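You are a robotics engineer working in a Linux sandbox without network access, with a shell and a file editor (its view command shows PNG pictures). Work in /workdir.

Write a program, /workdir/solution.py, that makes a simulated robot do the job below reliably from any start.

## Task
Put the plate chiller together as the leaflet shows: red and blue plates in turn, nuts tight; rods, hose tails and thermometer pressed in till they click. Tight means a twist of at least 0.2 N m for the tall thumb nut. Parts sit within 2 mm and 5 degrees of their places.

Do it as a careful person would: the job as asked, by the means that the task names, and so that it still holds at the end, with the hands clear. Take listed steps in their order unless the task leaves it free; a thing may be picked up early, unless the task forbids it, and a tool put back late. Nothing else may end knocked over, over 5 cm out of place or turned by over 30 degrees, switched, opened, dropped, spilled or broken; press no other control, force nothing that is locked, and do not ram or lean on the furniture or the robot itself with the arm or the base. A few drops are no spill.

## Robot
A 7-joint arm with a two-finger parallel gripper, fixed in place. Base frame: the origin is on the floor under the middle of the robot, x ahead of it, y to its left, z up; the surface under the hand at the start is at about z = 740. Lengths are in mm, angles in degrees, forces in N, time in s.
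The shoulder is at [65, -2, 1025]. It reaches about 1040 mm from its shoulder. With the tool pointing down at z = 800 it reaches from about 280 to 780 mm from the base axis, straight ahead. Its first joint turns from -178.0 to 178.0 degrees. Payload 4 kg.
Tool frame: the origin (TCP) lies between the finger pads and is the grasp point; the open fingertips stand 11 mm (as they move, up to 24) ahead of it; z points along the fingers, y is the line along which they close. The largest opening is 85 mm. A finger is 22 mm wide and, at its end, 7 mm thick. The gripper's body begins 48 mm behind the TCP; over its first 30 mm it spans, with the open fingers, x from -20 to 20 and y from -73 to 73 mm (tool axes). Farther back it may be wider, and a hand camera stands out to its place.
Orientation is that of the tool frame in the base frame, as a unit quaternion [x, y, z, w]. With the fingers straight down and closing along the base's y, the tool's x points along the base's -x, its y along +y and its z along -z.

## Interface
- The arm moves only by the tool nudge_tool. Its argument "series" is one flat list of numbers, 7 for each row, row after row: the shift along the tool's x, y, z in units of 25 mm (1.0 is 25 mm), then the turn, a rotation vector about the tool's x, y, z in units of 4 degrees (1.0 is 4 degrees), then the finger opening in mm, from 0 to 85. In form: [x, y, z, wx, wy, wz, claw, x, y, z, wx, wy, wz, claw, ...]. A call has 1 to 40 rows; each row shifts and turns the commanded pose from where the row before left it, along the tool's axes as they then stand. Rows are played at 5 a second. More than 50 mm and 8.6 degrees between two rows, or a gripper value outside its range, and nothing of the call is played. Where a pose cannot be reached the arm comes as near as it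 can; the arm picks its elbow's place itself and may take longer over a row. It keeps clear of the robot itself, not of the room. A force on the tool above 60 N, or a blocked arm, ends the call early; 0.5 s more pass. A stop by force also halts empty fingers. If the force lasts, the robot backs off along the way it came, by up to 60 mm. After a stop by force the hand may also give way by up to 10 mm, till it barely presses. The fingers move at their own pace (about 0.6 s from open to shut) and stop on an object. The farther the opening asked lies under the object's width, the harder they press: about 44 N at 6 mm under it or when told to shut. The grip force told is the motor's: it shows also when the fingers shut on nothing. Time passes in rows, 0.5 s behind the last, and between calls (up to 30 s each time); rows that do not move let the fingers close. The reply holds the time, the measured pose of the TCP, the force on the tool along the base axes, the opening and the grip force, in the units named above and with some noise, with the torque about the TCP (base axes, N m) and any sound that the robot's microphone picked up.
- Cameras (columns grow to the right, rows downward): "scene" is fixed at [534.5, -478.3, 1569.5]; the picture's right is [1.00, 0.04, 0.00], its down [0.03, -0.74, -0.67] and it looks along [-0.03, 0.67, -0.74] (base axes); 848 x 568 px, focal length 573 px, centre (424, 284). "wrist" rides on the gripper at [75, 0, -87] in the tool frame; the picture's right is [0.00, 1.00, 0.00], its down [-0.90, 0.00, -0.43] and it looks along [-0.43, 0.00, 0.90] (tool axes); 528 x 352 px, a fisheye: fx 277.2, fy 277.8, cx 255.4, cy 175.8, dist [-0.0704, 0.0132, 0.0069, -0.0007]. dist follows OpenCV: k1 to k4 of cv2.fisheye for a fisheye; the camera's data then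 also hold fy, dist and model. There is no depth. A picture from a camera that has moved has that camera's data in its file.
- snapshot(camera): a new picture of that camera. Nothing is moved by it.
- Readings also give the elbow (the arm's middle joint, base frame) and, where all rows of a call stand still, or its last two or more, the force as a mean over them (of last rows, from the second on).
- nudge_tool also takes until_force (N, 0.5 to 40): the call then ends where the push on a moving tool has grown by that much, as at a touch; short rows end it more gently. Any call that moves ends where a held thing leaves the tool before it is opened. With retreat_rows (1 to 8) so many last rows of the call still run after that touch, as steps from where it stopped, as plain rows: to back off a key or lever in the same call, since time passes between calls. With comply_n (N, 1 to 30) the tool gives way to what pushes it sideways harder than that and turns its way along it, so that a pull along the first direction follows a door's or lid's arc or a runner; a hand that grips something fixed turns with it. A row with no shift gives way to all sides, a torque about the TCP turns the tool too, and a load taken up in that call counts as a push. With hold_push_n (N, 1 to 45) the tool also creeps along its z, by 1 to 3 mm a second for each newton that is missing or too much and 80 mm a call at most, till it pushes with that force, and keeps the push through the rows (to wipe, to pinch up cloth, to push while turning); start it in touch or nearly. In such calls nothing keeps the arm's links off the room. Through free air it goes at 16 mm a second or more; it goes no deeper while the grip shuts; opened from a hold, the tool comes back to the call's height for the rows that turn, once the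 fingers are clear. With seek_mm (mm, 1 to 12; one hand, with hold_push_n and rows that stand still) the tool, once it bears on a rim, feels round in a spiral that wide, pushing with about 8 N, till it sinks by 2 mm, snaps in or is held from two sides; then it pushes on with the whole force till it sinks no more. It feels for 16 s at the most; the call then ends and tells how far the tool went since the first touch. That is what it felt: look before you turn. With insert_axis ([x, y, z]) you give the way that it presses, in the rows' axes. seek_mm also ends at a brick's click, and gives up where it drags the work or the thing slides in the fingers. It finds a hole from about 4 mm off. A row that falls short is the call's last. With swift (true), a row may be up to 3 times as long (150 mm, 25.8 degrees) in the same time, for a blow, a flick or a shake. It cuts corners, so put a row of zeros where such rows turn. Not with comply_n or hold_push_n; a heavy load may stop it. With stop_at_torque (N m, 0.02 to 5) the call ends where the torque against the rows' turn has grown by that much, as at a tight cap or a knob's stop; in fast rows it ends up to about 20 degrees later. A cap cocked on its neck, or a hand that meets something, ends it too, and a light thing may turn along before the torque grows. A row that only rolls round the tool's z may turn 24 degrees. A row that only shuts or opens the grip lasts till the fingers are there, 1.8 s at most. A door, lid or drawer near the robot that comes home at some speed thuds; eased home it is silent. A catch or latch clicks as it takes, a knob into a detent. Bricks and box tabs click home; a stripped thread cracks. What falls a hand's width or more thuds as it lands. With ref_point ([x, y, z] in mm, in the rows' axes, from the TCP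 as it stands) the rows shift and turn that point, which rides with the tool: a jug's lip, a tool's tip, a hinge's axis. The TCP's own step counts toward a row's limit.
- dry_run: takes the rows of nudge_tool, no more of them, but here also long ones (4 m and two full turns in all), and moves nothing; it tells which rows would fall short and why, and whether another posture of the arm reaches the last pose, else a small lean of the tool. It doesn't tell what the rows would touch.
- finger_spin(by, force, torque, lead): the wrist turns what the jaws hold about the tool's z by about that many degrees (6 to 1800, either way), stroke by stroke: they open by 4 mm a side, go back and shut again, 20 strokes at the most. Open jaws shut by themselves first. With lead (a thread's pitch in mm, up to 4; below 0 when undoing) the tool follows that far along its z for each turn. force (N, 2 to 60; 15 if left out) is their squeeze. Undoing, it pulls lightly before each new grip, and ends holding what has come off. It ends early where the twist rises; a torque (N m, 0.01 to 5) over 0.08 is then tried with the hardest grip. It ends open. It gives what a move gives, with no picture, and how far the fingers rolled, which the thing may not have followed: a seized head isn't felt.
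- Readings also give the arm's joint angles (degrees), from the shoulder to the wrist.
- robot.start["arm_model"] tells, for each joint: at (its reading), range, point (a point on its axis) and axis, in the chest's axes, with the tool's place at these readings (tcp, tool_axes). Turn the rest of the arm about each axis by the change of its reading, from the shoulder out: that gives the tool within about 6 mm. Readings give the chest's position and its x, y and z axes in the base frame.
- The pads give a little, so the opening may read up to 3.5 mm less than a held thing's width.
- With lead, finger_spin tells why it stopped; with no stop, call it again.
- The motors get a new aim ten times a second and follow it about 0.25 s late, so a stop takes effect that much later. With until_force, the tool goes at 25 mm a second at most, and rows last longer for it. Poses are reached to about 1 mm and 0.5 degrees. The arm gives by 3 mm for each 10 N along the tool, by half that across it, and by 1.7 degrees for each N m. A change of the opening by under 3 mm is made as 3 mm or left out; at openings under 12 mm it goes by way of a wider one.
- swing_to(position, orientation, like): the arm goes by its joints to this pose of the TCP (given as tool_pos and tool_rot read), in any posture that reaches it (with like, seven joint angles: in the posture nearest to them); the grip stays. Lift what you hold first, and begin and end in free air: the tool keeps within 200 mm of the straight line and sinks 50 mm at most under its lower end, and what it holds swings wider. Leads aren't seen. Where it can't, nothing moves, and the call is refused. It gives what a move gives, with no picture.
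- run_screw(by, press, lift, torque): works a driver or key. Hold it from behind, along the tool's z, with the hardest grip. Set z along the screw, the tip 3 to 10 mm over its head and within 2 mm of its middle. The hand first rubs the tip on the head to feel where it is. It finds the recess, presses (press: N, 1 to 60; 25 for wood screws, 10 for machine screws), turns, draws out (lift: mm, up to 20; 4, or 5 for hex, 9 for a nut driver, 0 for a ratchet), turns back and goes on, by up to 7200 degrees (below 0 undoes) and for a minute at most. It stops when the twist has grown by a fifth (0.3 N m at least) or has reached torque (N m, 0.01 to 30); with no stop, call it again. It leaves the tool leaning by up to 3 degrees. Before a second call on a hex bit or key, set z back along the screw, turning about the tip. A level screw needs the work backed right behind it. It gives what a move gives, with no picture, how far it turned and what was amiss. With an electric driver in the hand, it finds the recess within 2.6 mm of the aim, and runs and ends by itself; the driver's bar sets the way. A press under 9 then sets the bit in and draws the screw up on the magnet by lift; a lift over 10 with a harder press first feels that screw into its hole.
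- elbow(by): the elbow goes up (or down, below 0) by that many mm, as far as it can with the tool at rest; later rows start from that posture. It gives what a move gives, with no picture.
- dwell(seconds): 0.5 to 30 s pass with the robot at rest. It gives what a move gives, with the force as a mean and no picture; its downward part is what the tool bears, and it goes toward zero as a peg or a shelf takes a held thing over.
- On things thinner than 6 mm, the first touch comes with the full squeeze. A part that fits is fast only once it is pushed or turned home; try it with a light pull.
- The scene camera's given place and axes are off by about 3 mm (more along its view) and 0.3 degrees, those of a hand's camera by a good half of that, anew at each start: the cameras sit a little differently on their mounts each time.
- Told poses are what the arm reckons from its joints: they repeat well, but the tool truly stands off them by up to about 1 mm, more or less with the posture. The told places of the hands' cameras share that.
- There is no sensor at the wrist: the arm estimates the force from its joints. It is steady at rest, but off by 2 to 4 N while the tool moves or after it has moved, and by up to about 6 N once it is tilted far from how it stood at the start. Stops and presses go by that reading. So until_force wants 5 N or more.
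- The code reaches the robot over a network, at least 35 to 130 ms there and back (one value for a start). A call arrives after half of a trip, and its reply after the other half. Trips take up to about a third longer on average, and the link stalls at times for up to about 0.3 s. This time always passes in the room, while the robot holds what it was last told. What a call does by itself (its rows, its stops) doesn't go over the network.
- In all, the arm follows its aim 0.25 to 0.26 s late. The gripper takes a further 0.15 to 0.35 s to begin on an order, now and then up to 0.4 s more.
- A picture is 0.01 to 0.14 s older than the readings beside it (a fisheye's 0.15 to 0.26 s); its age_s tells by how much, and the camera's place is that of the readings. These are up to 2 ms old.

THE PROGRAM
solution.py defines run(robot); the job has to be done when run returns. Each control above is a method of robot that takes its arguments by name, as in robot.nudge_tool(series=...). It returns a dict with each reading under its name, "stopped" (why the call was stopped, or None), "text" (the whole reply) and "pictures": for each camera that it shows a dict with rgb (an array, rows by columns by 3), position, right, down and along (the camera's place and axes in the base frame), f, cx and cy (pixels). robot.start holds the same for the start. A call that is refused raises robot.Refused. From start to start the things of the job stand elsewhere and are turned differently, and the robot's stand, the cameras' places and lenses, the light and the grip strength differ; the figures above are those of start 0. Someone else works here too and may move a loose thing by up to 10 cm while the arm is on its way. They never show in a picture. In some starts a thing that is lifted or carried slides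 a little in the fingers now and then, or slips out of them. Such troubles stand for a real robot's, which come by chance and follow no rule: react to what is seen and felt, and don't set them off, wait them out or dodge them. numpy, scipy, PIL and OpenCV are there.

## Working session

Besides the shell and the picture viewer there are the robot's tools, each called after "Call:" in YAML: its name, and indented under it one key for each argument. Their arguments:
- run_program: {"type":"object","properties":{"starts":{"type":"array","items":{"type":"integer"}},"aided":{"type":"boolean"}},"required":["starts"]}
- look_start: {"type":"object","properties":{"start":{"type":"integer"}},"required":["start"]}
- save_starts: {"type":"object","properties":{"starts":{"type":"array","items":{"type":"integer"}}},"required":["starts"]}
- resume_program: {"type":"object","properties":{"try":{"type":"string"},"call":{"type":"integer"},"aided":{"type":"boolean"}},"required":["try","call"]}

Start 0 reads:
clock: 0.0
tool_pos: [217.6, 404.9, 1032.4]
tool_rot: [-0.001, 1.0, 0.0, 0.0]
ft_force: [0.0, 0.0, 0.0]
moment: [0.0, 0.0, 0.0]
opening: 85.0
gripper_force: 0.0
joint angles: [68.5, 18.2, -0.1, 87.1, 0.0, 74.7, 111.5]
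elbow: [113.1, 119.8, 1425.2]
chest position: [-0.1, 0.1, 1024.8]
chest axes: [[1.0, 0.0004, 0.0], [-0.0004, 1.0, 0.0], [0.0, 0.0, 1.0]]
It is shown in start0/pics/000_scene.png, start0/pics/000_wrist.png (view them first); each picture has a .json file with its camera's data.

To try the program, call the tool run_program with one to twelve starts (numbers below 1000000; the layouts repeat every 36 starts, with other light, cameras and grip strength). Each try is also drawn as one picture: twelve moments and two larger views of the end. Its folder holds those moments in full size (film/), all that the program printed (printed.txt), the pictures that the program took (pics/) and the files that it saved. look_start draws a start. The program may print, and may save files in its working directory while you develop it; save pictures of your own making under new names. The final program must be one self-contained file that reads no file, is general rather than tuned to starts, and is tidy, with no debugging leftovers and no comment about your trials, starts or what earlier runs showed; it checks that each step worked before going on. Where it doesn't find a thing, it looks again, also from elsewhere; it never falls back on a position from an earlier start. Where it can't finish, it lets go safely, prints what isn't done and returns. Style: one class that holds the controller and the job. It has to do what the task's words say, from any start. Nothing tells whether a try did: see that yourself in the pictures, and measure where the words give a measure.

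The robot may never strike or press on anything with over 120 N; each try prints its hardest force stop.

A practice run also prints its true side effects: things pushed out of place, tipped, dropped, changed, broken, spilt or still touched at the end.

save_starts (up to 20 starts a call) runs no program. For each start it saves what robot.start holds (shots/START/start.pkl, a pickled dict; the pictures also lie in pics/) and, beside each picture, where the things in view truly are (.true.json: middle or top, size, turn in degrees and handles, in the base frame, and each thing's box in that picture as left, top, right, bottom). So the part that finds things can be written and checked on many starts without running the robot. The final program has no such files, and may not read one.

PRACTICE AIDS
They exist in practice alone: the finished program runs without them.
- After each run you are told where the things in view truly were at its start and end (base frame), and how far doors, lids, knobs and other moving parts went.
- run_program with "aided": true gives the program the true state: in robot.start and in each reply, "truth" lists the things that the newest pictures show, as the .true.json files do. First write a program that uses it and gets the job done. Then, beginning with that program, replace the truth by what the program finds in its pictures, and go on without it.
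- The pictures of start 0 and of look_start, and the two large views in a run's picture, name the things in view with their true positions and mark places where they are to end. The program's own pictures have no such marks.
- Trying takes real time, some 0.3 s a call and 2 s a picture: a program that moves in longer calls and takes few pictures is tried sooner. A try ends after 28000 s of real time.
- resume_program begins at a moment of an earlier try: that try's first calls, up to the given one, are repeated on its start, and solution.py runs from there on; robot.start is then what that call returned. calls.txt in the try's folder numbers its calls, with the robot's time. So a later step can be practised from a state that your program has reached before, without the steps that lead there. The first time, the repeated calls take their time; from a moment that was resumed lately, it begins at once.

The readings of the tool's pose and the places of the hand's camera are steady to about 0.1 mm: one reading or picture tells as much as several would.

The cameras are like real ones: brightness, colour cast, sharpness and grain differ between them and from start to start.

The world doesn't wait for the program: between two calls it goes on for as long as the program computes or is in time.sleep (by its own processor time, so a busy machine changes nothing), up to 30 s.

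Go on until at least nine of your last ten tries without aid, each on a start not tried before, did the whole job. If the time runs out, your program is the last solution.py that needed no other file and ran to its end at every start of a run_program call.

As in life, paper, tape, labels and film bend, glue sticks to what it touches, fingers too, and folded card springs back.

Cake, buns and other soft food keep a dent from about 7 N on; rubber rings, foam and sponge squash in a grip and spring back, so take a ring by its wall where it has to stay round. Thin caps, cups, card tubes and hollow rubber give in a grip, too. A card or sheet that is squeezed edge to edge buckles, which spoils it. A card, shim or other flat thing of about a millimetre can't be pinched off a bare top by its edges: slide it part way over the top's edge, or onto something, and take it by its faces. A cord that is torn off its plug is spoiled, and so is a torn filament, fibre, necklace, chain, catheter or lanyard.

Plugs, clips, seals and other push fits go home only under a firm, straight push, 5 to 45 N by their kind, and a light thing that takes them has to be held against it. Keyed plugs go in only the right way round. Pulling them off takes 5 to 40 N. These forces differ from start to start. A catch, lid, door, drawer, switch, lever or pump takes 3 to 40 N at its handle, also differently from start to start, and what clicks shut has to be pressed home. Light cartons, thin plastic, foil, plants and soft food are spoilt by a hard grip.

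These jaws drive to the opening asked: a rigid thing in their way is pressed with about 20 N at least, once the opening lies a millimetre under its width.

```bash
cd /workdir; ls -laR . | head -50; cat start0/pics/*.json; nproc; free -g; python3 -c "import cv2, scipy, numpy; print(cv2.__version__, scipy.__version__, numpy.__version__)"; python3 --version
```

```text
.:
total 16
drwxr-xr-x  4 agent agent 4096 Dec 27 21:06 .
drwxr-xr-x 22 root  root  4096 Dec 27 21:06 ..
drwxr-xr-x  2 agent agent 4096 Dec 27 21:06 pics
drwxr-xr-x  3 agent agent 4096 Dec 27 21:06 start0

./pics:
total 8
drwxr-xr-x 2 agent agent 4096 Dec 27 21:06 .
drwxr-xr-x 4 agent agent 4096 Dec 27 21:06 ..

./start0:
total 12
drwxr-xr-x 3 agent agent 4096 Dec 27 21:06 .
drwxr-xr-x 4 agent agent 4096 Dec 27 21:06 ..
drwxr-xr-x 2 agent agent 4096 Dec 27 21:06 pics

./start0/pics:
total 1036
drwxr-xr-x 2 agent agent   4096 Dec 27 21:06 .
drwxr-xr-x 3 agent agent   4096 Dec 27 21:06 ..
-rw-r--r-- 1 agent agent    192 Jan  1  1970 000_scene.json
-rw-r--r-- 1 agent agent 736022 Jan  1  1970 000_scene.png
-rw-r--r-- 1 agent agent    272 Jan  1  1970 000_wrist.json
-rw-r--r-- 1 agent agent 304813 Jan  1  1970 000_wrist.png
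{"position": [534.5, -478.3, 1569.5], "right": [0.9993, 0.038, 0.0], "down": [0.0282, -0.74, -0.672], "along": [-0.0256, 0.6715, -0.7405], "f": 572.8, "cx": 424.0, "cy": 284.0, "age_s": 0.055}{"position": [141.8, 404.8, 1120.9], "right": [-0.0015, 1.0, -0.0012], "down": [0.9035, 0.0018, 0.4286], "along": [0.4286, -0.0004, -0.9035], "f": 277.2, "cx": 255.4, "cy": 175.8, "fy": 277.8, "dist": [-0.0704, 0.0132, 0.0069, -0.0007], "model": "fisheye", "age_s": 0.244}2
               total        used        free      shared  buff/cache   available
Mem:               3           0           3           0           0           3
Swap:              0           0           0
4.12.0 1.16.1 2.3.5
Python 3.13.15
```

View /workdir/start0/pics/000_scene.png

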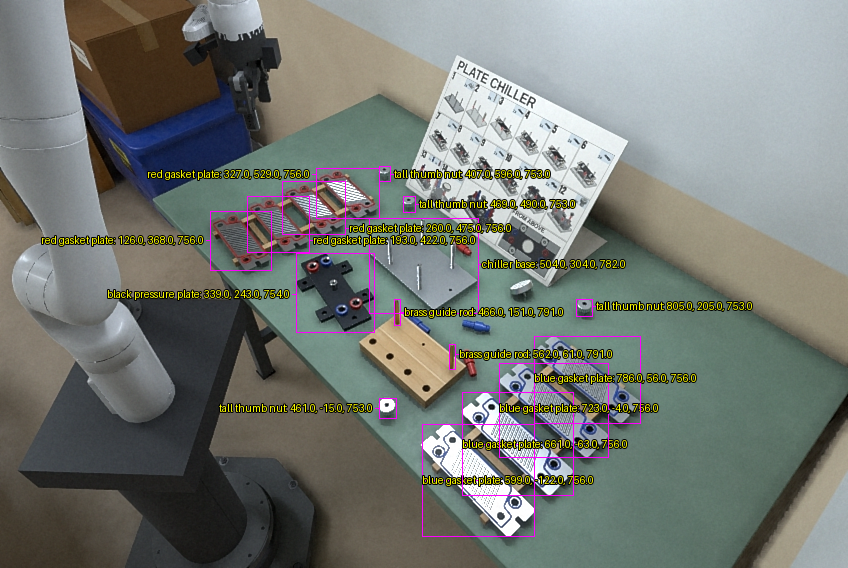

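View /workdir/start0/pics/000_wrist.png

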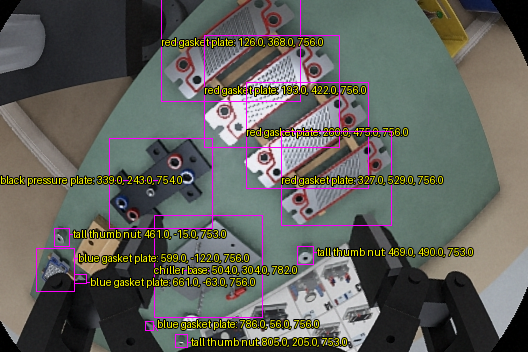

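Call:
save_starts:
  starts: [0,1,2,3,4,5,6,7,8,9,10,11,12,13,14,15,16,17]

```text
shots/0: start.pkl, pics/000_scene.true.json, pics/000_wrist.true.json
shots/1: start.pkl, pics/000_scene.true.json, pics/000_wrist.true.json
shots/2: start.pkl, pics/000_scene.true.json, pics/000_wrist.true.json
shots/3: start.pkl, pics/000_scene.true.json, pics/000_wrist.true.json
shots/4: start.pkl, pics/000_scene.true.json, pics/000_wrist.true.json
shots/5: start.pkl, pics/000_scene.true.json, pics/000_wrist.true.json
shots/6: start.pkl, pics/000_scene.true.json, pics/000_wrist.true.json
shots/7: start.pkl, pics/000_scene.true.json, pics/000_wrist.true.json
shots/8: start.pkl, pics/000_scene.true.json, pics/000_wrist.true.json
shots/9: start.pkl, pics/000_scene.true.json, pics/000_wrist.true.json
shots/10: start.pkl, pics/000_scene.true.json, pics/000_wrist.true.json
shots/11: start.pkl, pics/000_scene.true.json, pics/000_wrist.true.json
shots/12: start.pkl, pics/000_scene.true.json, pics/000_wrist.true.json
shots/13: start.pkl, pics/000_scene.true.json, pics/000_wrist.true.json
shots/14: start.pkl, pics/000_scene.true.json, pics/000_wrist.true.json
shots/15: start.pkl, pics/000_scene.true.json, pics/000_wrist.true.json
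shots/16: start.pkl, pics/000_scene.true.json, pics/000_wrist.true.json
shots/17: start.pkl, pics/000_scene.true.json, pics/000_wrist.true.json
```

Call:
save_starts:
  starts: [18,19,20,21,22,23,24,25,26,27,28,29,30,31,32,33,34,35]

```text
shots/18: start.pkl, pics/000_scene.true.json, pics/000_wrist.true.json
shots/19: start.pkl, pics/000_scene.true.json, pics/000_wrist.true.json
shots/20: start.pkl, pics/000_scene.true.json, pics/000_wrist.true.json
shots/21: start.pkl, pics/000_scene.true.json, pics/000_wrist.true.json
shots/22: start.pkl, pics/000_scene.true.json, pics/000_wrist.true.json
shots/23: start.pkl, pics/000_scene.true.json, pics/000_wrist.true.json
shots/24: start.pkl, pics/000_scene.true.json, pics/000_wrist.true.json
shots/25: start.pkl, pics/000_scene.true.json, pics/000_wrist.true.json
shots/26: start.pkl, pics/000_scene.true.json, pics/000_wrist.true.json
shots/27: start.pkl, pics/000_scene.true.json, pics/000_wrist.true.json
shots/28: start.pkl, pics/000_scene.true.json, pics/000_wrist.true.json
shots/29: start.pkl, pics/000_scene.true.json, pics/000_wrist.true.json
shots/30: start.pkl, pics/000_scene.true.json, pics/000_wrist.true.json
shots/31: start.pkl, pics/000_scene.true.json, pics/000_wrist.true.json
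shots/32: start.pkl, pics/000_scene.true.json, pics/000_wrist.true.json
shots/33: start.pkl, pics/000_scene.true.json, pics/000_wrist.true.json
shots/34: start.pkl, pics/000_scene.true.json, pics/000_wrist.true.json
shots/35: start.pkl, pics/000_scene.true.json, pics/000_wrist.true.json
```

```bash
cd /workdir; ls -R shots/0; cat shots/0/pics/000_scene.true.json; echo; python3 -c "
import pickle
d=pickle.load(open('shots/0/start.pkl','rb'))
for k,v in d.items():
    if k=='pictures':
        for c,p in v.items(): print(c,{a:(b if a!='rgb' else b.shape) for a,b in p.items()})
    else: print(k,v)
"
```

```text
shots/0:
pics
start.pkl

shots/0/pics:
000_scene.json
000_scene.png
000_scene.true.json
000_wrist.json
000_wrist.png
000_wrist.true.json
{"time_s": 0.0, "things": [{"name": "chiller base", "centre": [504.0, 304.0, 782.0], "size": [200.0, 112.0, 83.0], "yaw": -47.0, "tilt": 0, "foot_top_z": [740.0, 823.0], "box": [369, 218, 478, 313]}, {"name": "red gasket plate", "centre": [126.0, 368.0, 756.0], "size": [182.0, 56.0, 4.0], "yaw": -51.0, "tilt": 0, "foot_top_z": [754.0, 758.0], "box": [210, 211, 271, 270]}, {"name": "red gasket plate", "centre": [193.0, 422.0, 756.0], "size": [182.0, 56.0, 4.0], "yaw": -51.0, "tilt": 0, "foot_top_z": [754.0, 758.0], "box": [247, 196, 309, 252]}, {"name": "red gasket plate", "centre": [260.0, 475.0, 756.0], "size": [182.0, 56.0, 4.0], "yaw": -51.0, "tilt": 0, "foot_top_z": [754.0, 758.0], "box": [282, 181, 345, 234]}, {"name": "red gasket plate", "centre": [327.0, 529.0, 756.0], "size": [182.0, 56.0, 4.0], "yaw": -51.0, "tilt": 0, "foot_top_z": [754.0, 758.0], "box": [316, 168, 379, 218]}, {"name": "blue gasket plate", "centre": [599.0, -122.0, 756.0], "size": [182.0, 56.0, 4.0], "yaw": -46.0, "tilt": 0, "foot_top_z": [754.0, 758.0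], "box": [422, 424, 534, 536]}, {"name": "blue gasket plate", "centre": [661.0, -63.0, 756.0], "size": [182.0, 56.0, 4.0], "yaw": -46.0, "tilt": 0, "foot_top_z": [754.0, 758.0], "box": [462, 392, 573, 495]}, {"name": "blue gasket plate", "centre": [723.0, -4.0, 756.0], "size": [182.0, 56.0, 4.0], "yaw": -46.0, "tilt": 0, "foot_top_z": [754.0, 758.0], "box": [499, 363, 608, 457]}, {"name": "blue gasket plate", "centre": [786.0, 56.0, 756.0], "size": [182.0, 56.0, 4.0], "yaw": -46.0, "tilt": 0, "foot_top_z": [754.0, 758.0], "box": [534, 336, 640, 423]}, {"name": "black pressure plate", "centre": [339.0, 243.0, 754.0], "size": [194.0, 110.0, 28.0], "yaw": -56.0, "tilt": 0, "foot_top_z": [740.0, 768.0], "box": [296, 253, 374, 332]}, {"name": "brass guide rod", "centre": [466.0, 151.0, 791.0], "size": [8.0, 8.0, 75.0], "yaw": -44.0, "tilt": 0, "foot_top_z": [754.0, 829.0], "box": [394, 299, 400, 325]}, {"name": "brass guide rod", "centre": [562.0, 61.0, 791.0], "size": [8.0, 8.0, 75.0], "yaw": -44.0, "tilt": 0, "foot_top_z": [754.0, 829.0], "box": [449, 344, 455, 369]}, {"name": "tall thumb nut", "centre": [407.0, 596.0, 753.0], "size": [26.0, 25.0, 27.0], "yaw": 97.0, "tilt": 0, "foot_top_z": [740.0, 767.0], "box": [379, 166, 390, 181]}, {"name": "tall thumb nut", "centre": [469.0, 490.0, 753.0], "size": [26.0, 25.0, 27.0], "yaw": 19.0, "tilt": 0, "foot_top_z": [740.0, 767.0], "box": [403, 196, 415, 212]}, {"name": "tall thumb nut", "centre": [461.0, -15.0, 753.0], "size": [26.0, 25.0, 27.0], "yaw": 174.0, "tilt": 0, "foot_top_z": [740.0, 767.0], "box": [379, 398, 396, 418]}, {"name": "tall thumb nut", "centre": [805.0, 205.0, 753.0], "size": [26.0, 25.0, 27.0], "yaw": 76.0, "tilt": 0, "foot_top_z": [740.0, 767.0], "box": [576, 299, 592, 316]}]}
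stopped None
text clock: 0.0
tool_pos: [217.6, 404.9, 1032.4]
tool_rot: [-0.001, 1.0, 0.0, 0.0]
ft_force: [0.0, 0.0, 0.0]
moment: [0.0, 0.0, 0.0]
opening: 85.0
gripper_force: 0.0
joint angles: [68.5, 18.2, -0.1, 87.1, 0.0, 74.7, 111.5]
elbow: [113.1, 119.8, 1425.2]
chest position: [-0.1, 0.1, 1024.8]
chest axes: [[1.0, 0.0004, 0.0], [-0.0004, 1.0, 0.0], [0.0, 0.0, 1.0]]
clock 0.0
tool_pos [217.6, 404.9, 1032.4]
tool_rot [-0.001, 1.0, 0.0, 0.0]
ft_force [0.0, 0.0, 0.0]
moment [0.0, 0.0, 0.0]
opening 85.0
gripper_force 0.0
joint angles [68.5, 18.2, -0.1, 87.1, 0.0, 74.7, 111.5]
elbow [113.1, 119.8, 1425.2]
chest position [-0.1, 0.1, 1024.8]
chest axes [[1.0, 0.0004, 0.0], [-0.0004, 1.0, 0.0], [0.0, 0.0, 1.0]]
scene {'position': array([ 534.5, -478.3, 1569.5]), 'right': array([0.9993, 0.038 , 0.    ]), 'down': array([ 0.0282, -0.74  , -0.672 ]), 'along': array([-0.0256,  0.6715, -0.7405]), 'f': 572.8, 'cx': 424.0, 'cy': 284.0, 'age_s': 0.055, 'rgb': (568, 848, 3)}
wrist {'position': array([ 141.8,  404.8, 1120.9]), 'right': array([-0.0015,  1.    , -0.0012]), 'down': array([0.9035, 0.0018, 0.4286]), 'along': array([ 4.286e-01, -4.000e-04, -9.035e-01]), 'f': 277.2, 'cx': 255.4, 'cy': 175.8, 'fy': 277.8, 'dist': array([-0.0704,  0.0132,  0.0069, -0.0007]), 'model': 'fisheye', 'age_s': 0.244, 'rgb': (352, 528, 3)}
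arm_model {'at': [68.49, 18.18, -0.05, 87.08, 0.01, 74.75, 111.5], 'range': [[-175.0, 175.0], [-126.0, 126.0], [-175.0, 175.0], [2.0, 145.0], [-175.0, 175.0], [-117.0, 117.0], [-175.0, 175.0]], 'point': [[60.0, 0.0, -128.4], [65.0, -2.0, 0.0], [95.0, 56.7, 199.9], [113.1, 120.1, 399.8], [180.8, 309.6, 344.9], [218.0, 404.8, 317.0], [217.8, 404.9, 149.6]], 'axis': [[0.0, 0.0, 1.0], [-0.9303, 0.3667, 0.0], [-0.1144, -0.2902, -0.9501], [-0.9306, 0.3659, 0.0003], [-0.353, -0.8979, 0.2631], [-0.9307, 0.3659, 0.0001], [0.0001, 0.0, 1.0]], 'slides': [False, False, False, False, False, False, False], 'tcp': [217.8, 404.8, 7.5], 'tool_axes': [[-1.0, -0.0006, 0.0001], [-0.0006, 1.0, 0.0], [-0.0001, 0.0, -1.0]]}
```

```bash
cd /workdir; mkdir -p v; python3 -c "
from PIL import Image
im=Image.open('shots/0/pics/000_scene.png')
im.crop((390,40,650,300)).resize((1300,1300),Image.LANCZOS).save('v/a.png')
im.crop((200,150,660,550)).resize((1380,1200),Image.LANCZOS).save('v/b.png')
"
```

```text
(no output)
```

View /workdir/v/a.png

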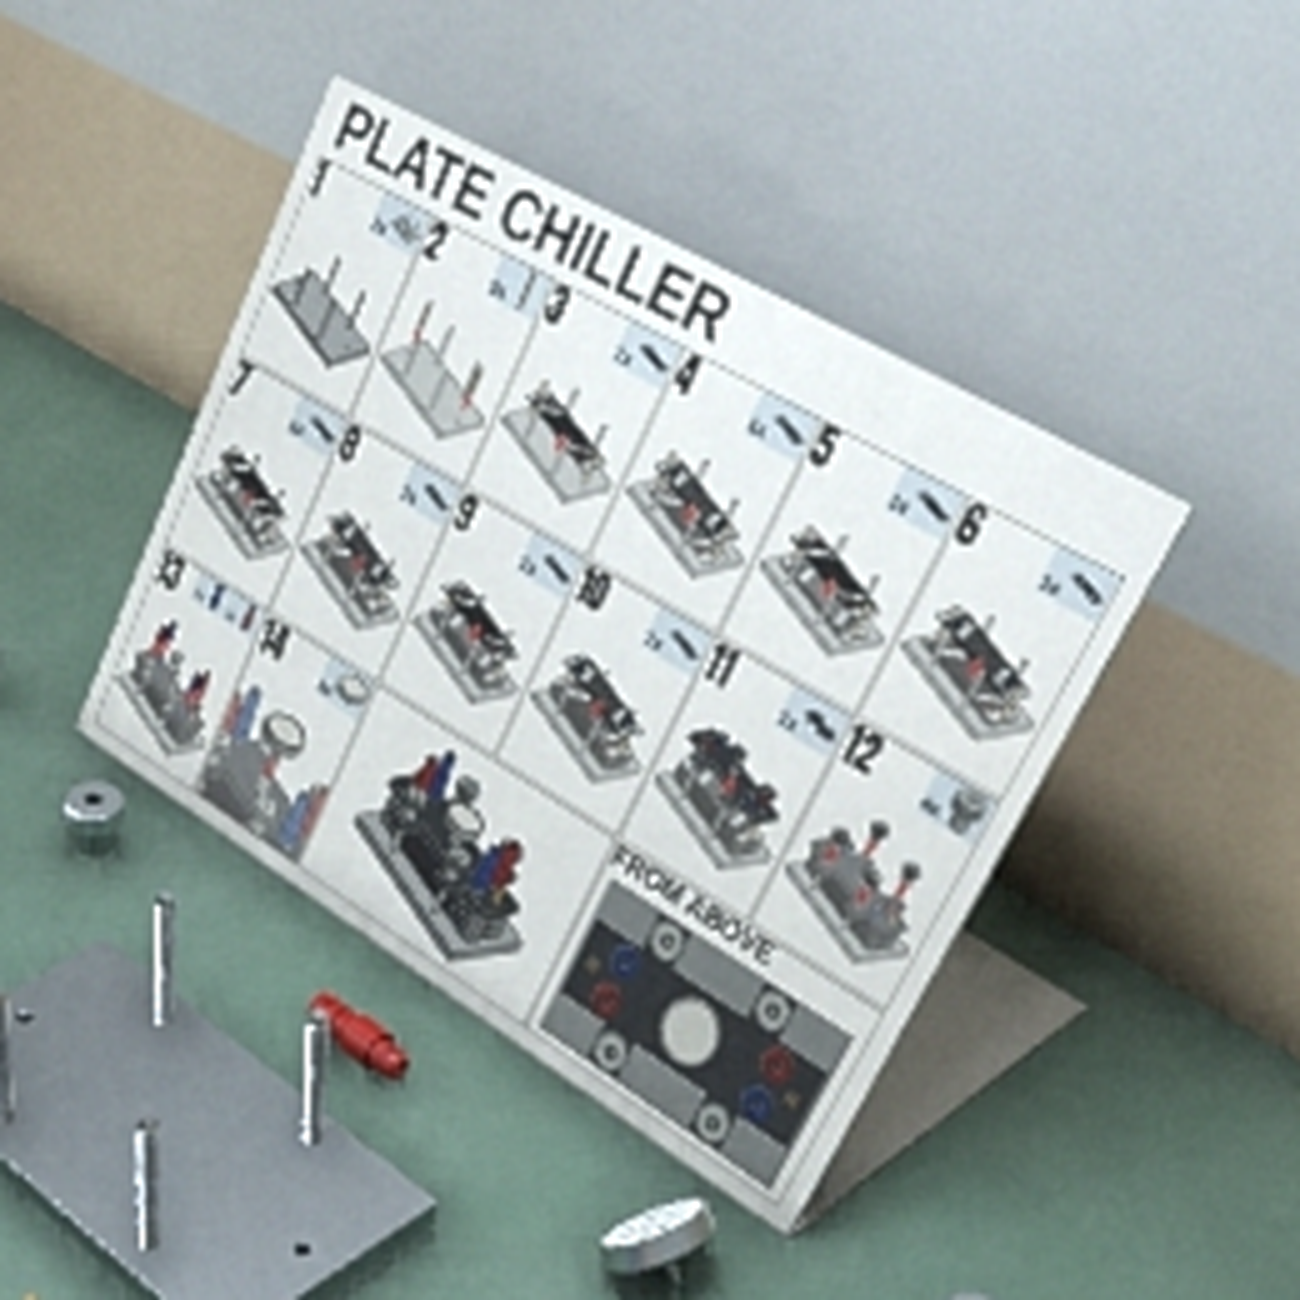

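View /workdir/v/b.png

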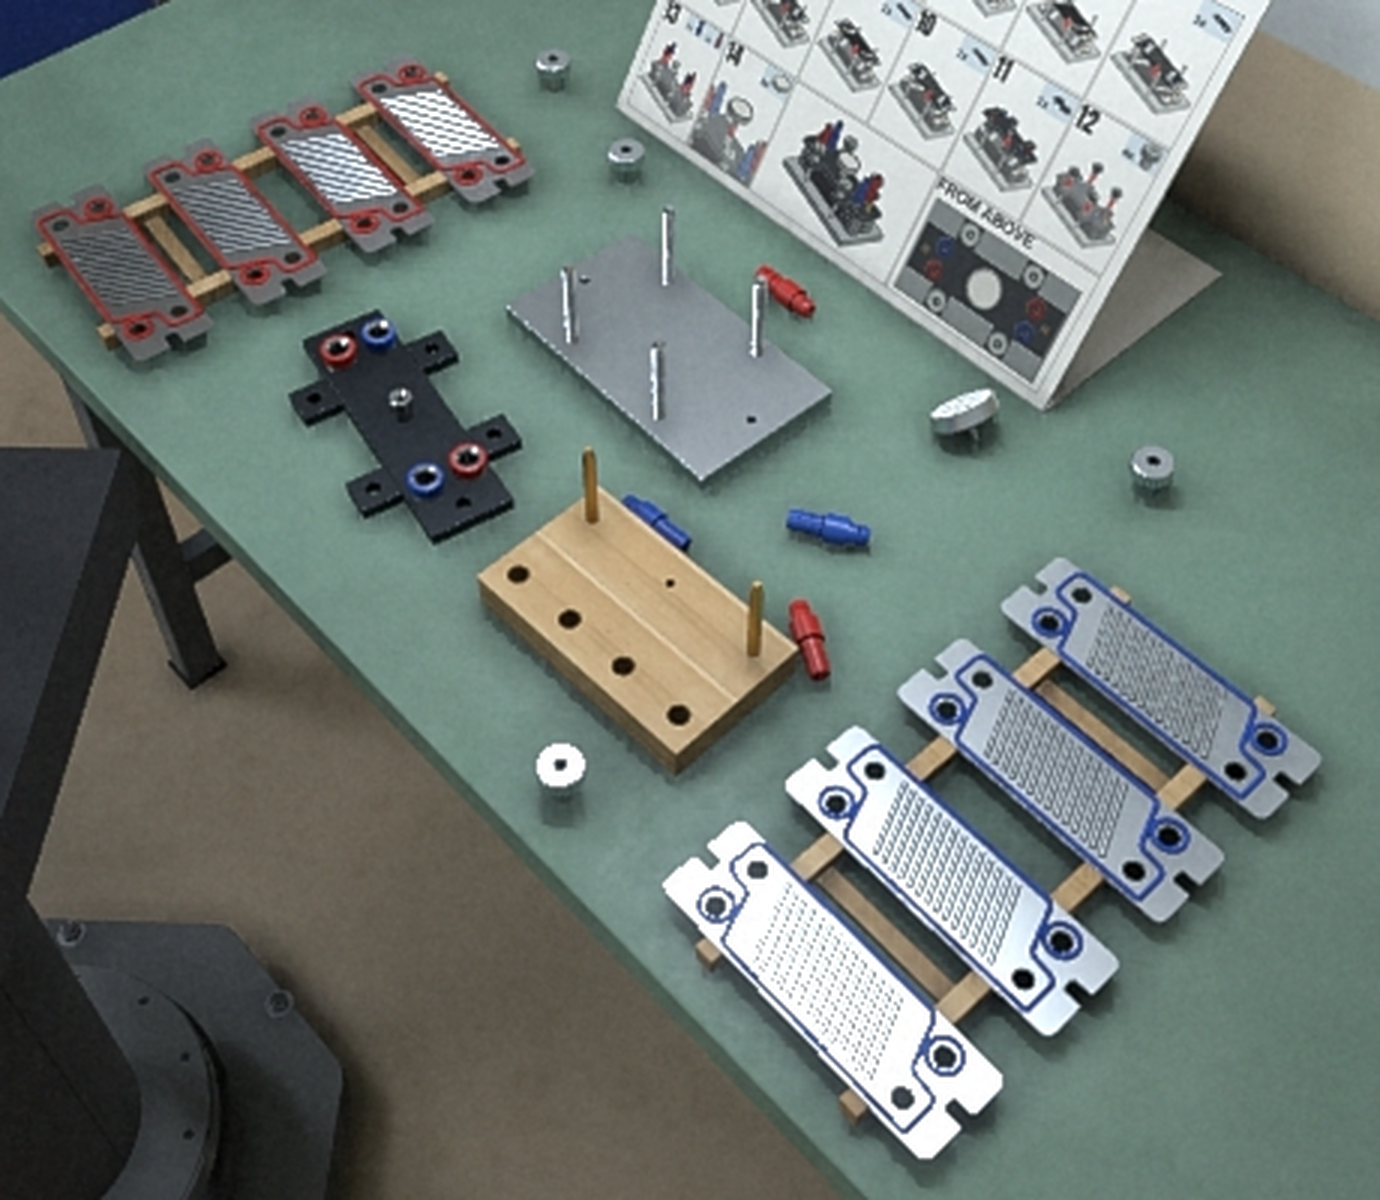

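```bash
cd /workdir; python3 -c "
from PIL import Image, ImageDraw
for k in range(6):
    W=Image.new('RGB',(848*2,568*3))
    for i in range(6):
        s=k*6+i
        im=Image.open(f'shots/{s}/pics/000_scene.png').convert('RGB')
        ImageDraw.Draw(im).text((5,5),str(s),fill=(255,0,255))
        W.paste(im,((i%2)*848,(i//2)*568))
    W.save(f'v/m{k}.png')
"
python3 - <<'E'
import json,pickle,collections
for s in range(36):
    d=pickle.load(open(f'/workdir/shots/{s}/start.pkl','rb'))
    t=json.load(open(f'/workdir/shots/{s}/pics/000_scene.true.json'))['things']
    c=collections.Counter(x['name'] for x in t)
    b=[x for x in t if x['name']=='chiller base']
    print(s,d['tool_pos'],d['pictures']['scene']['position'],b[0]['centre'] if b else None,b[0]['yaw'] if b else None,list(c.values()), [n for n in c if n not in('chiller base','red gasket plate','blue gasket plate','black pressure plate','brass guide rod','tall thumb nut')])
E
```

```text
0 [217.6, 404.9, 1032.4] [ 534.5 -478.3 1569.5] [504.0, 304.0, 782.0] -47.0 [1, 4, 4, 1, 2, 4] []
1 [398.6, 229.4, 1108.2] [-402.4  616.1 1402.2] [403.0, 389.0, 782.0] -45.0 [1, 4, 4, 1, 2, 4] []
2 [281.6, 363.4, 1100.4] [ -68.4 -443.8 1734.6] [610.0, 90.0, 782.0] -90.0 [1, 4, 4, 1, 2, 4] []
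3 [269.3, 372.6, 1032.2] [ 518.4 -511.2 1642.6] [556.0, 295.0, 782.0] -45.0 [1, 4, 4, 1, 2, 4] []
4 [348.1, -300.8, 1078.1] [ 153.9  712.1 1454.2] [515.0, -36.0, 782.0] -89.0 [1, 4, 4, 1, 2, 4] []
5 [504.4, -202.9, 999.5] [ 142.  1136.3 1787.2] [599.0, 146.0, 782.0] 89.0 [1, 4, 4, 1, 2, 4] []
6 [121.3, 443.3, 1036.5] [-694.6  420.4 1605.1] [485.0, 397.0, 782.0] -48.0 [1, 4, 4, 1, 2, 4] []
7 [330.5, 372.7, 1044.9] [-345.8  380.2 1489.6] [509.0, 354.0, 782.0] -45.0 [1, 4, 4, 1, 2, 4] []
8 [440.4, -134.1, 1064.2] [  92.   655.6 1615. ] [571.0, 0.0, 782.0] -91.0 [1, 4, 4, 1, 2, 4] []
9 [437.5, 141.4, 1032.1] [-209.7  469.4 1527.4] [564.0, 256.0, 782.0] 49.0 [1, 4, 4, 1, 2, 4] []
10 [226.0, 390.3, 1029.0] [-725.9  566.7 1633.4] [393.0, 526.0, 782.0] 154.0 [1, 4, 4, 1, 2, 4] []
11 [459.6, -12.4, 1095.4] [ -46.5  966.6 1611.5] [550.0, -81.0, 782.0] -93.0 [1, 4, 4, 1, 2, 4] []
12 [457.6, -44.8, 1028.2] [-726.2  566.1 1635.5] [474.0, 318.0, 782.0] -45.0 [1, 4, 4, 1, 2, 4] []
13 [434.1, 305.1, 1092.8] [-387.7  365.7 1527.6] [535.0, 273.0, 782.0] -17.0 [1, 4, 4, 1, 2, 4] []
14 [160.3, 392.9, 1073.3] [ 138.4  941.5 1583.7] [560.0, 240.0, 782.0] -90.0 [1, 4, 4, 1, 2, 4] []
15 [482.5, -250.7, 1040.4] [ 237.   690.7 1417. ] [551.0, -88.0, 782.0] -82.0 [1, 4, 4, 1, 2, 4] []
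16 [459.7, -8.6, 1062.5] [-269.8  521.5 1666.4] [558.0, 355.0, 782.0] -45.0 [1, 4, 4, 1, 2, 4] []
17 [198.4, 414.3, 1057.3] [ 371.  -517.2 1553.6] [474.0, 389.0, 782.0] -45.0 [1, 4, 4, 1, 2, 4] []
18 [240.5, 392.1, 1047.1] [-407.2  671.6 1478.3] [497.0, 309.0, 782.0] -46.0 [1, 4, 4, 1, 2, 4] []
19 [373.8, -267.2, 1029.1] [ 136.4  539.5 1620.1] [510.0, -160.0, 782.0] -90.0 [1, 4, 4, 1, 2, 4] []
20 [453.7, 8.6, 1107.2] [ -27.7 -644.  1714.7] [510.0, -160.0, 782.0] -90.0 [1, 4, 4, 1, 2, 4] []
21 [207.0, 448.9, 1031.8] [ 425.8 -605.1 1548.6] [515.0, 309.0, 782.0] -22.0 [1, 4, 4, 1, 2, 4] []
22 [243.3, 380.8, 1068.1] [-415.6  563.1 1449.5] [438.0, 424.0, 782.0] -45.0 [1, 4, 4, 1, 2, 4] []
23 [298.8, 349.5, 1007.8] [ 503.6 -455.1 1660.9] [618.0, 206.0, 782.0] -132.0 [1, 4, 4, 1, 2, 4] []
24 [435.1, 290.4, 1057.0] [ 498.9 -368.3 1717.8] [521.0, 277.0, 782.0] -44.0 [1, 4, 4, 1, 2, 4] []
25 [440.3, 132.9, 1079.2] [-435.6  465.1 1514.6] [509.0, 283.0, 782.0] -45.0 [1, 4, 4, 1, 2, 4] []
26 [465.0, -70.0, 1085.3] [-257.3  354.7 1731.5] [466.0, 347.0, 782.0] -43.0 [1, 4, 4, 1, 2, 4] []
27 [114.2, 418.2, 1049.2] [ 301.5 -403.7 1703.5] [474.0, 318.0, 782.0] -45.0 [1, 4, 4, 1, 2, 4] []
28 [52.7, 456.1, 1050.9] [ 376.9 -241.2 1711.7] [510.0, 432.0, 782.0] -30.0 [1, 4, 4, 1, 2, 4] []
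29 [156.0, -432.9, 1022.0] [ 612.6  238.5 1627.3] [281.0, -440.0, 782.0] -130.0 [1, 4, 4, 1, 2, 4] []
30 [450.3, 134.4, 1021.8] [-558.8  542.9 1906.8] [474.0, 460.0, 782.0] -45.0 [1, 4, 4, 1, 2, 4] []
31 [249.1, 386.0, 1051.9] [ 481.2 -436.3 1758.3] [536.0, 318.0, 782.0] 121.0 [1, 4, 4, 1, 2, 4] []
32 [473.7, 68.8, 1101.4] [-177.6  619.6 1523.5] [567.0, 233.0, 782.0] 41.0 [1, 4, 4, 1, 2, 4] []
33 [543.2, 11.2, 1001.1] [-100.7  604.5 1490.4] [515.0, -55.0, 782.0] -91.0 [1, 4, 4, 1, 2, 4] []
34 [491.1, -21.0, 1065.2] [-121.2  332.3 1686.9] [479.0, 338.0, 782.0] -46.0 [1, 4, 4, 1, 2, 4] []
35 [416.3, -71.1, 1086.5] [ 431.8 -566.3 1482.2] [509.0, 283.0, 782.0] -45.0 [1, 4, 4, 1, 2, 4] []
```

View /workdir/v/m0.png

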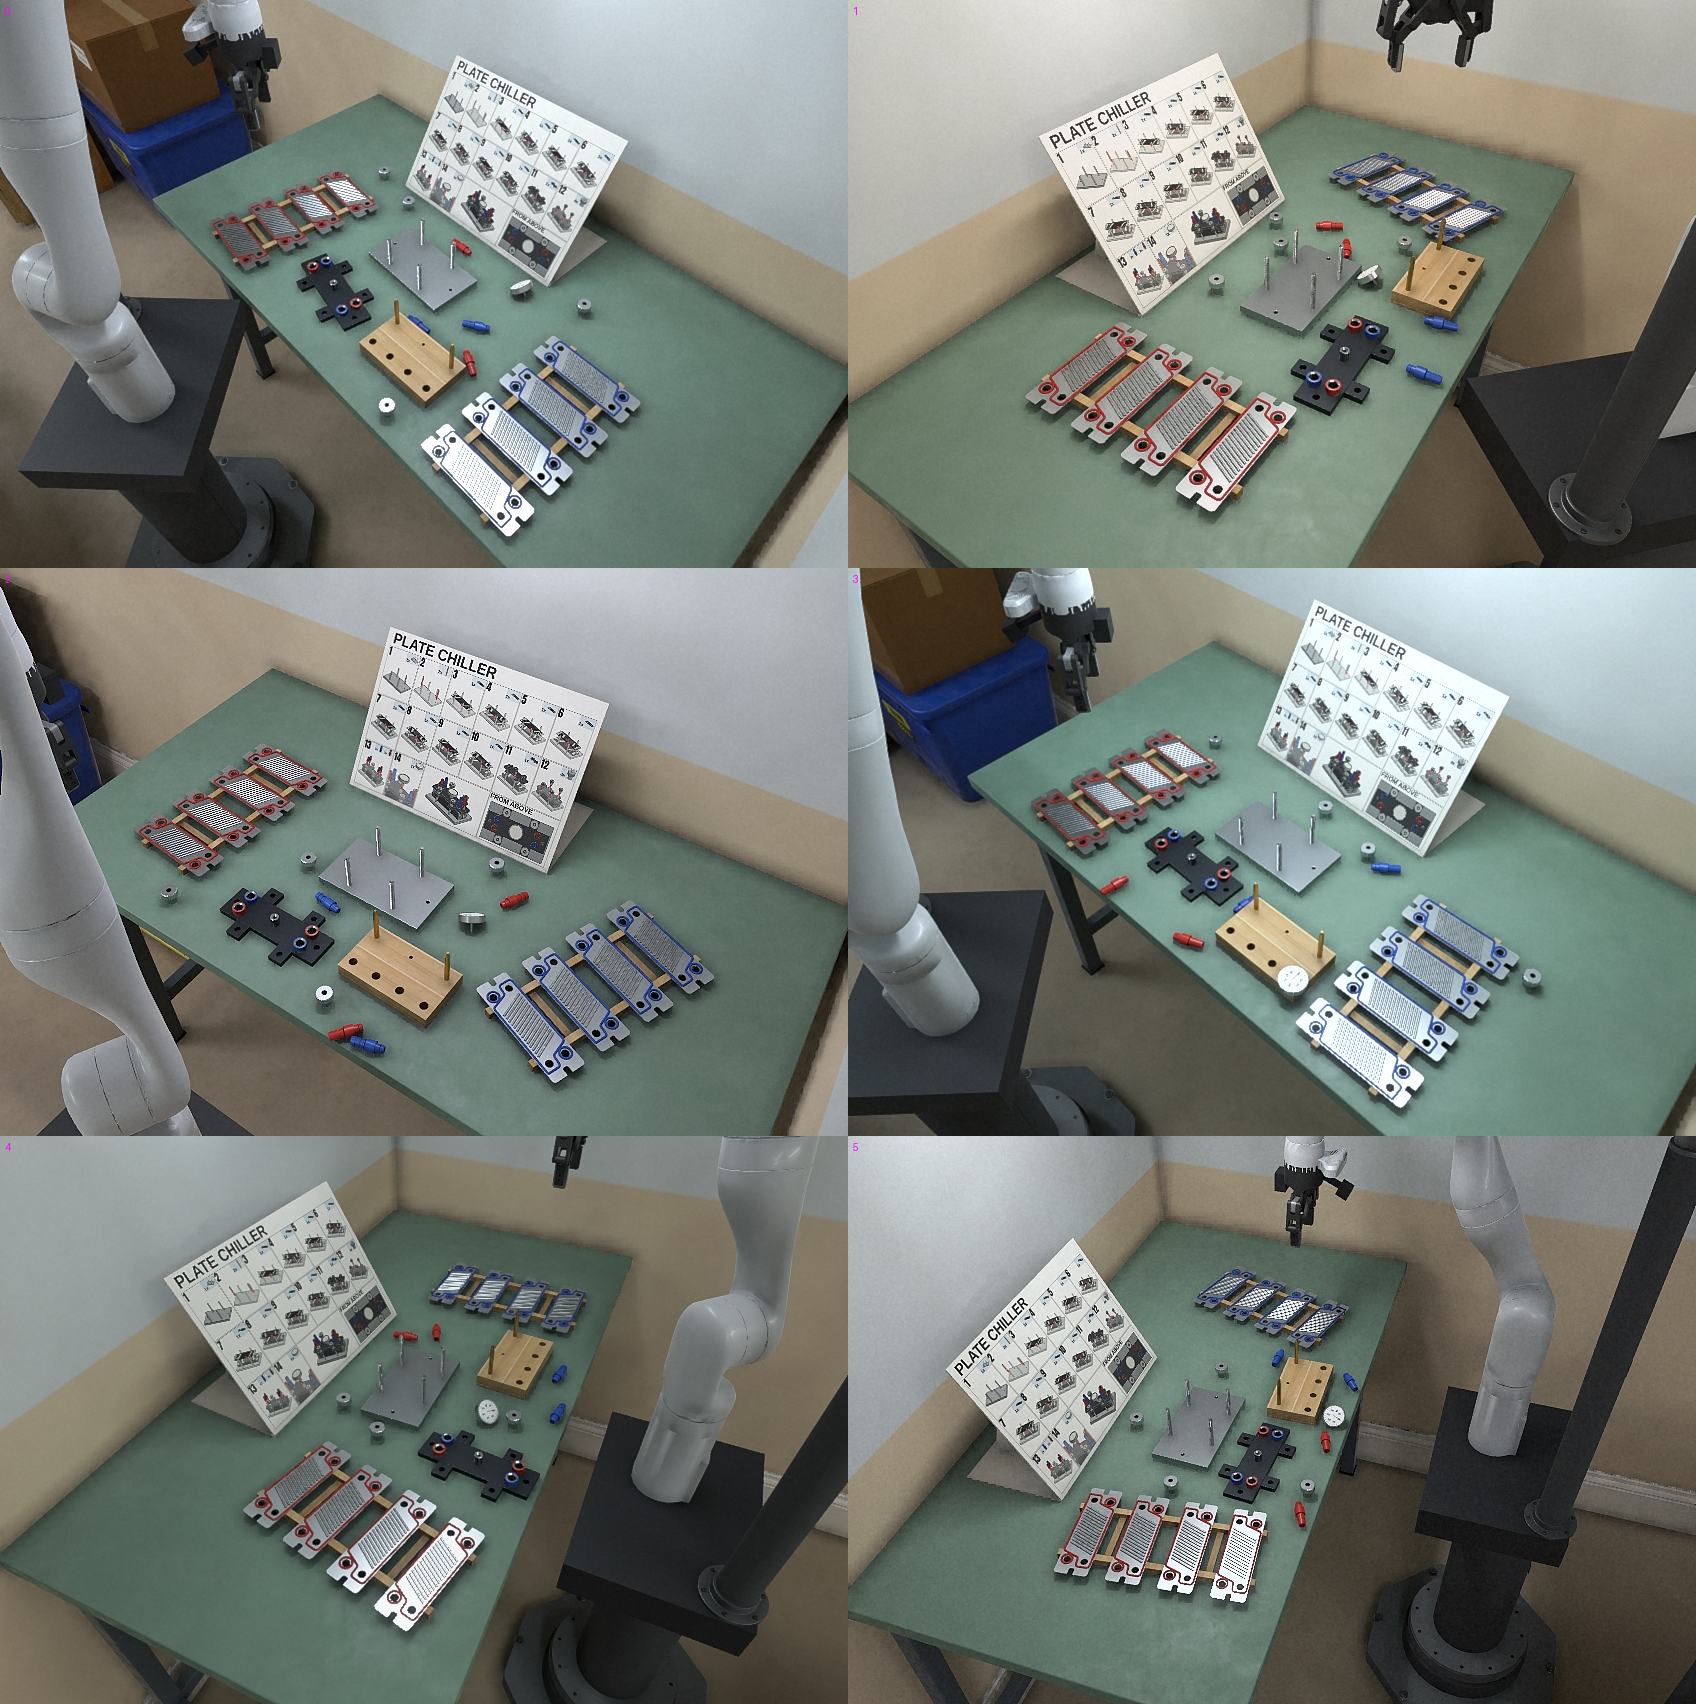

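```bash
cd /workdir; python3 - <<'E'
import json,pickle,collections
names=collections.Counter()
for s in range(36):
    t=json.load(open(f'/workdir/shots/{s}/pics/000_wrist.true.json'))['things']
    for x in t:
        names[x['name']]+=1
        if x['name'] not in('chiller base','red gasket plate','blue gasket plate','black pressure plate','brass guide rod','tall thumb nut') and s<14: print(s,len(t),x)
print(names)
E
```

```text
Counter({'red gasket plate': 144, 'blue gasket plate': 144, 'tall thumb nut': 144, 'brass guide rod': 72, 'chiller base': 36, 'black pressure plate': 36})
```

View /workdir/v/m1.png

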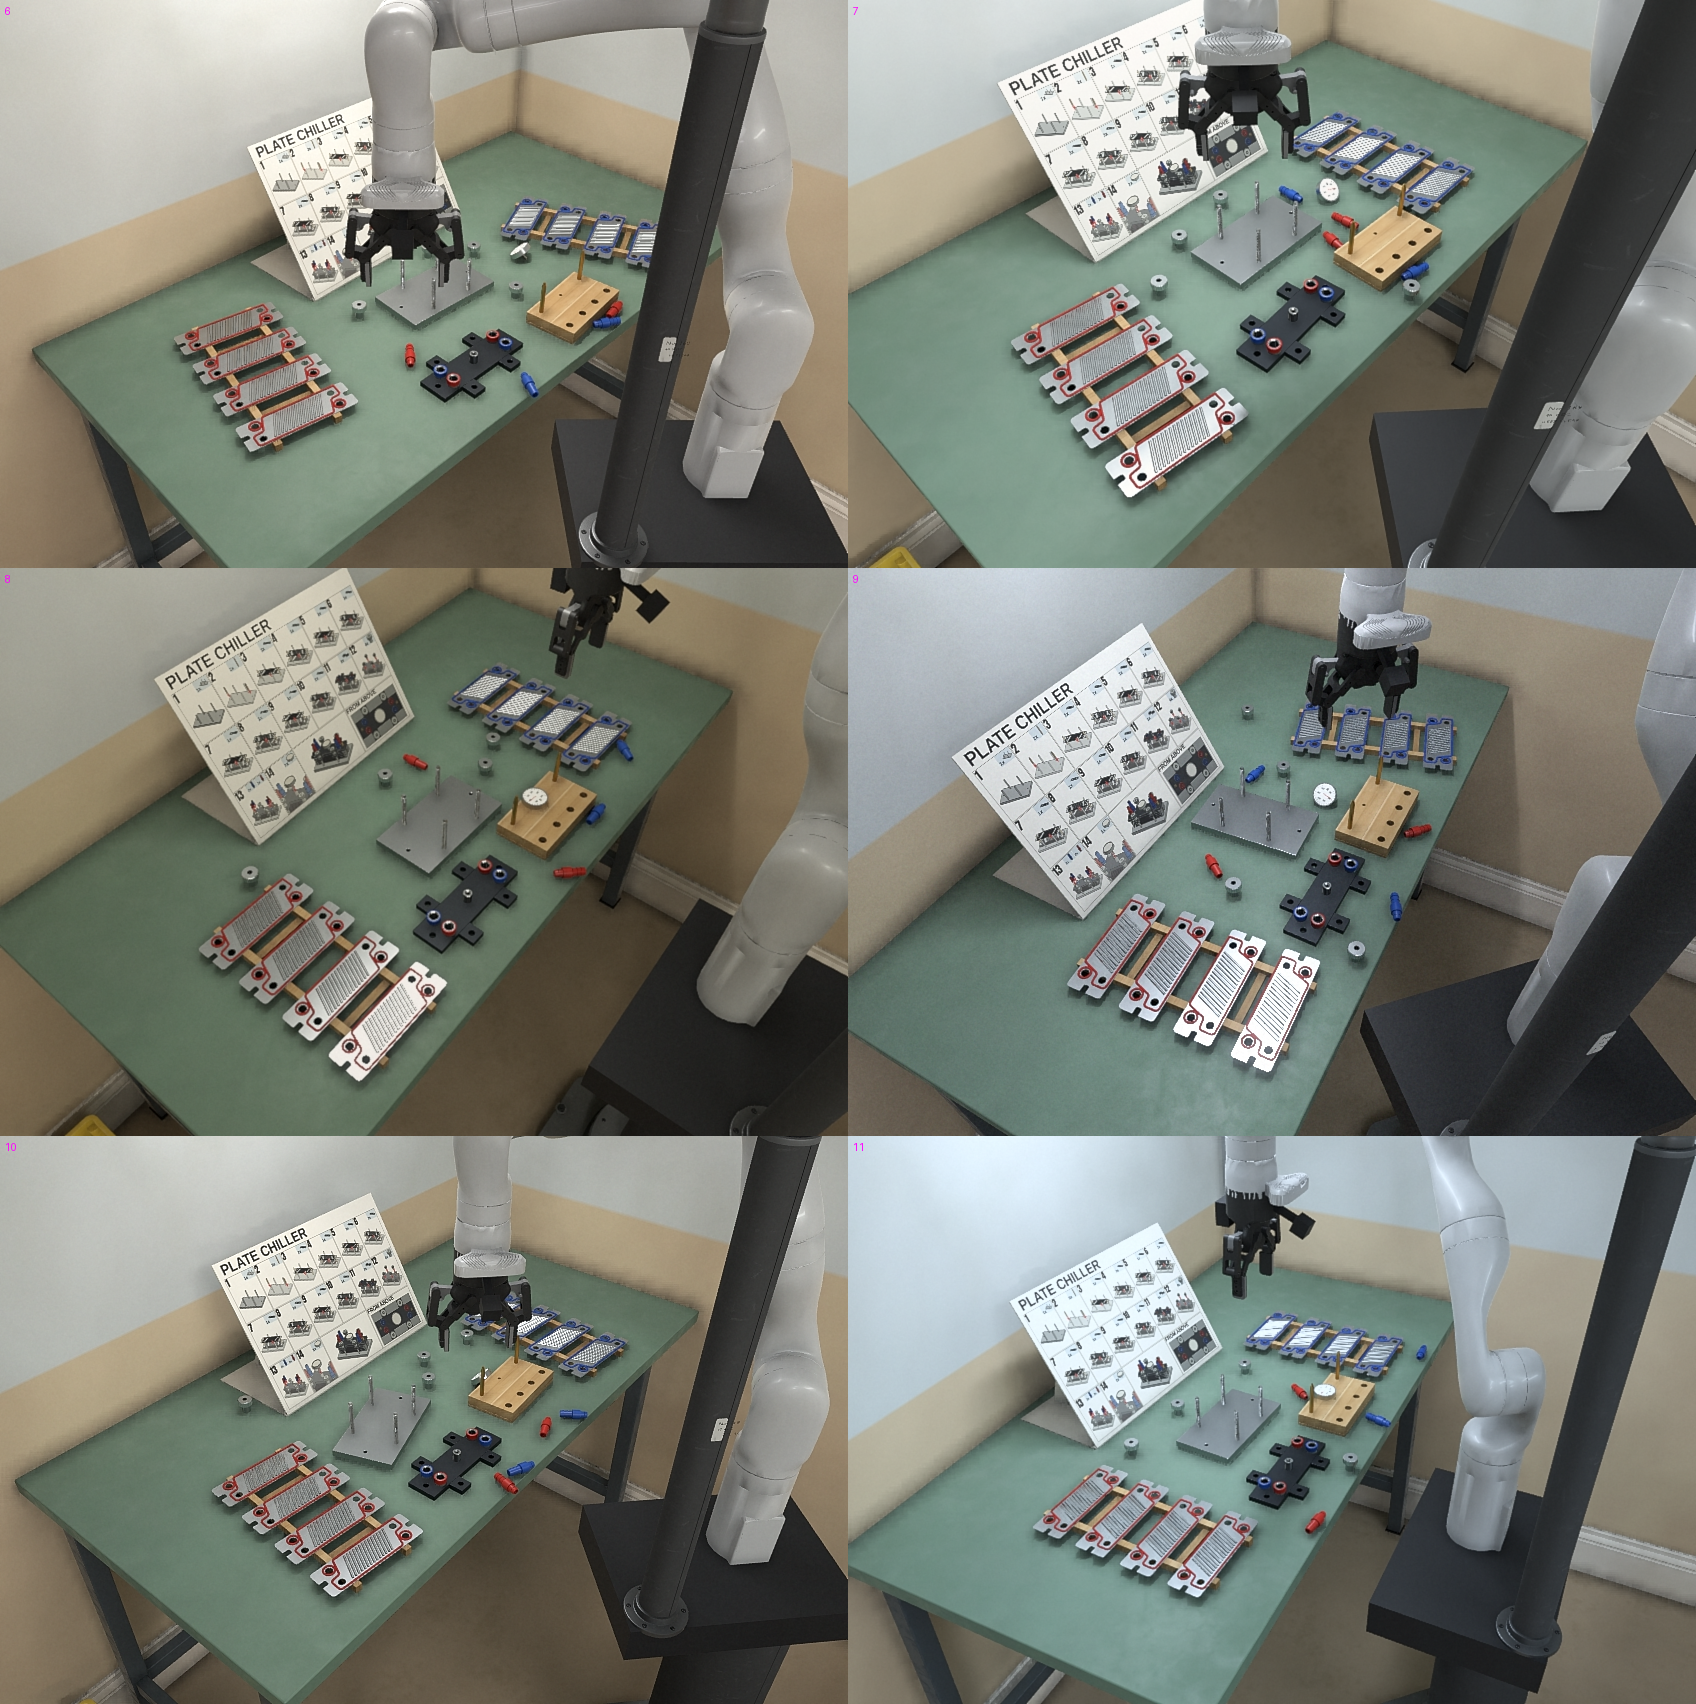

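```bash
cd /workdir; cat > rect.py <<'E'
import json,pickle,numpy as np,cv2
def proj(c,P):
    d=P-c['position']
    x=d@c['right'];y=d@c['down'];z=d@c['along']
    return c['cx']+c['f']*x/z,c['cy']+c['f']*y/z
tiles=[]
for s in range(36):
    d=pickle.load(open(f'/workdir/shots/{s}/start.pkl','rb'))
    t=json.load(open(f'/workdir/shots/{s}/pics/000_scene.true.json'))['things']
    r=np.mean([x['centre'] for x in t if x['name'].startswith('red')],0)
    b=np.mean([x['centre'] for x in t if x['name'].startswith('blue')],0)
    u=(b-r);u[2]=0;u/=np.linalg.norm(u);v=np.array([u[1],-u[0],0])
    c0=(r+b)/2;c0[2]=748
    S=1.7
    X,Y=np.meshgrid(np.arange(-470,470,S),np.arange(-260,260,S))
    P=c0+X[...,None]*u+Y[...,None]*v
    c=d['pictures']['scene']
    mx,my=proj(c,P)
    im=cv2.remap(c['rgb'],mx.astype('f4'),my.astype('f4'),cv2.INTER_CUBIC)[...,::-1].copy()
    cv2.putText(im,f"{s} robot at {(-c0)@u:.0f},{(-c0)@v:.0f}",(4,14),0,0.5,(255,0,255),1)
    tiles.append(im)
for k in range(2):
    T=tiles[12+k*12:24+k*12]
    cv2.imwrite(f'v/r{k}.png',np.vstack([np.hstack(T[i*3:i*3+3]) for i in range(4)]))
E
python3 rect.py
```

```text
(no output)
```

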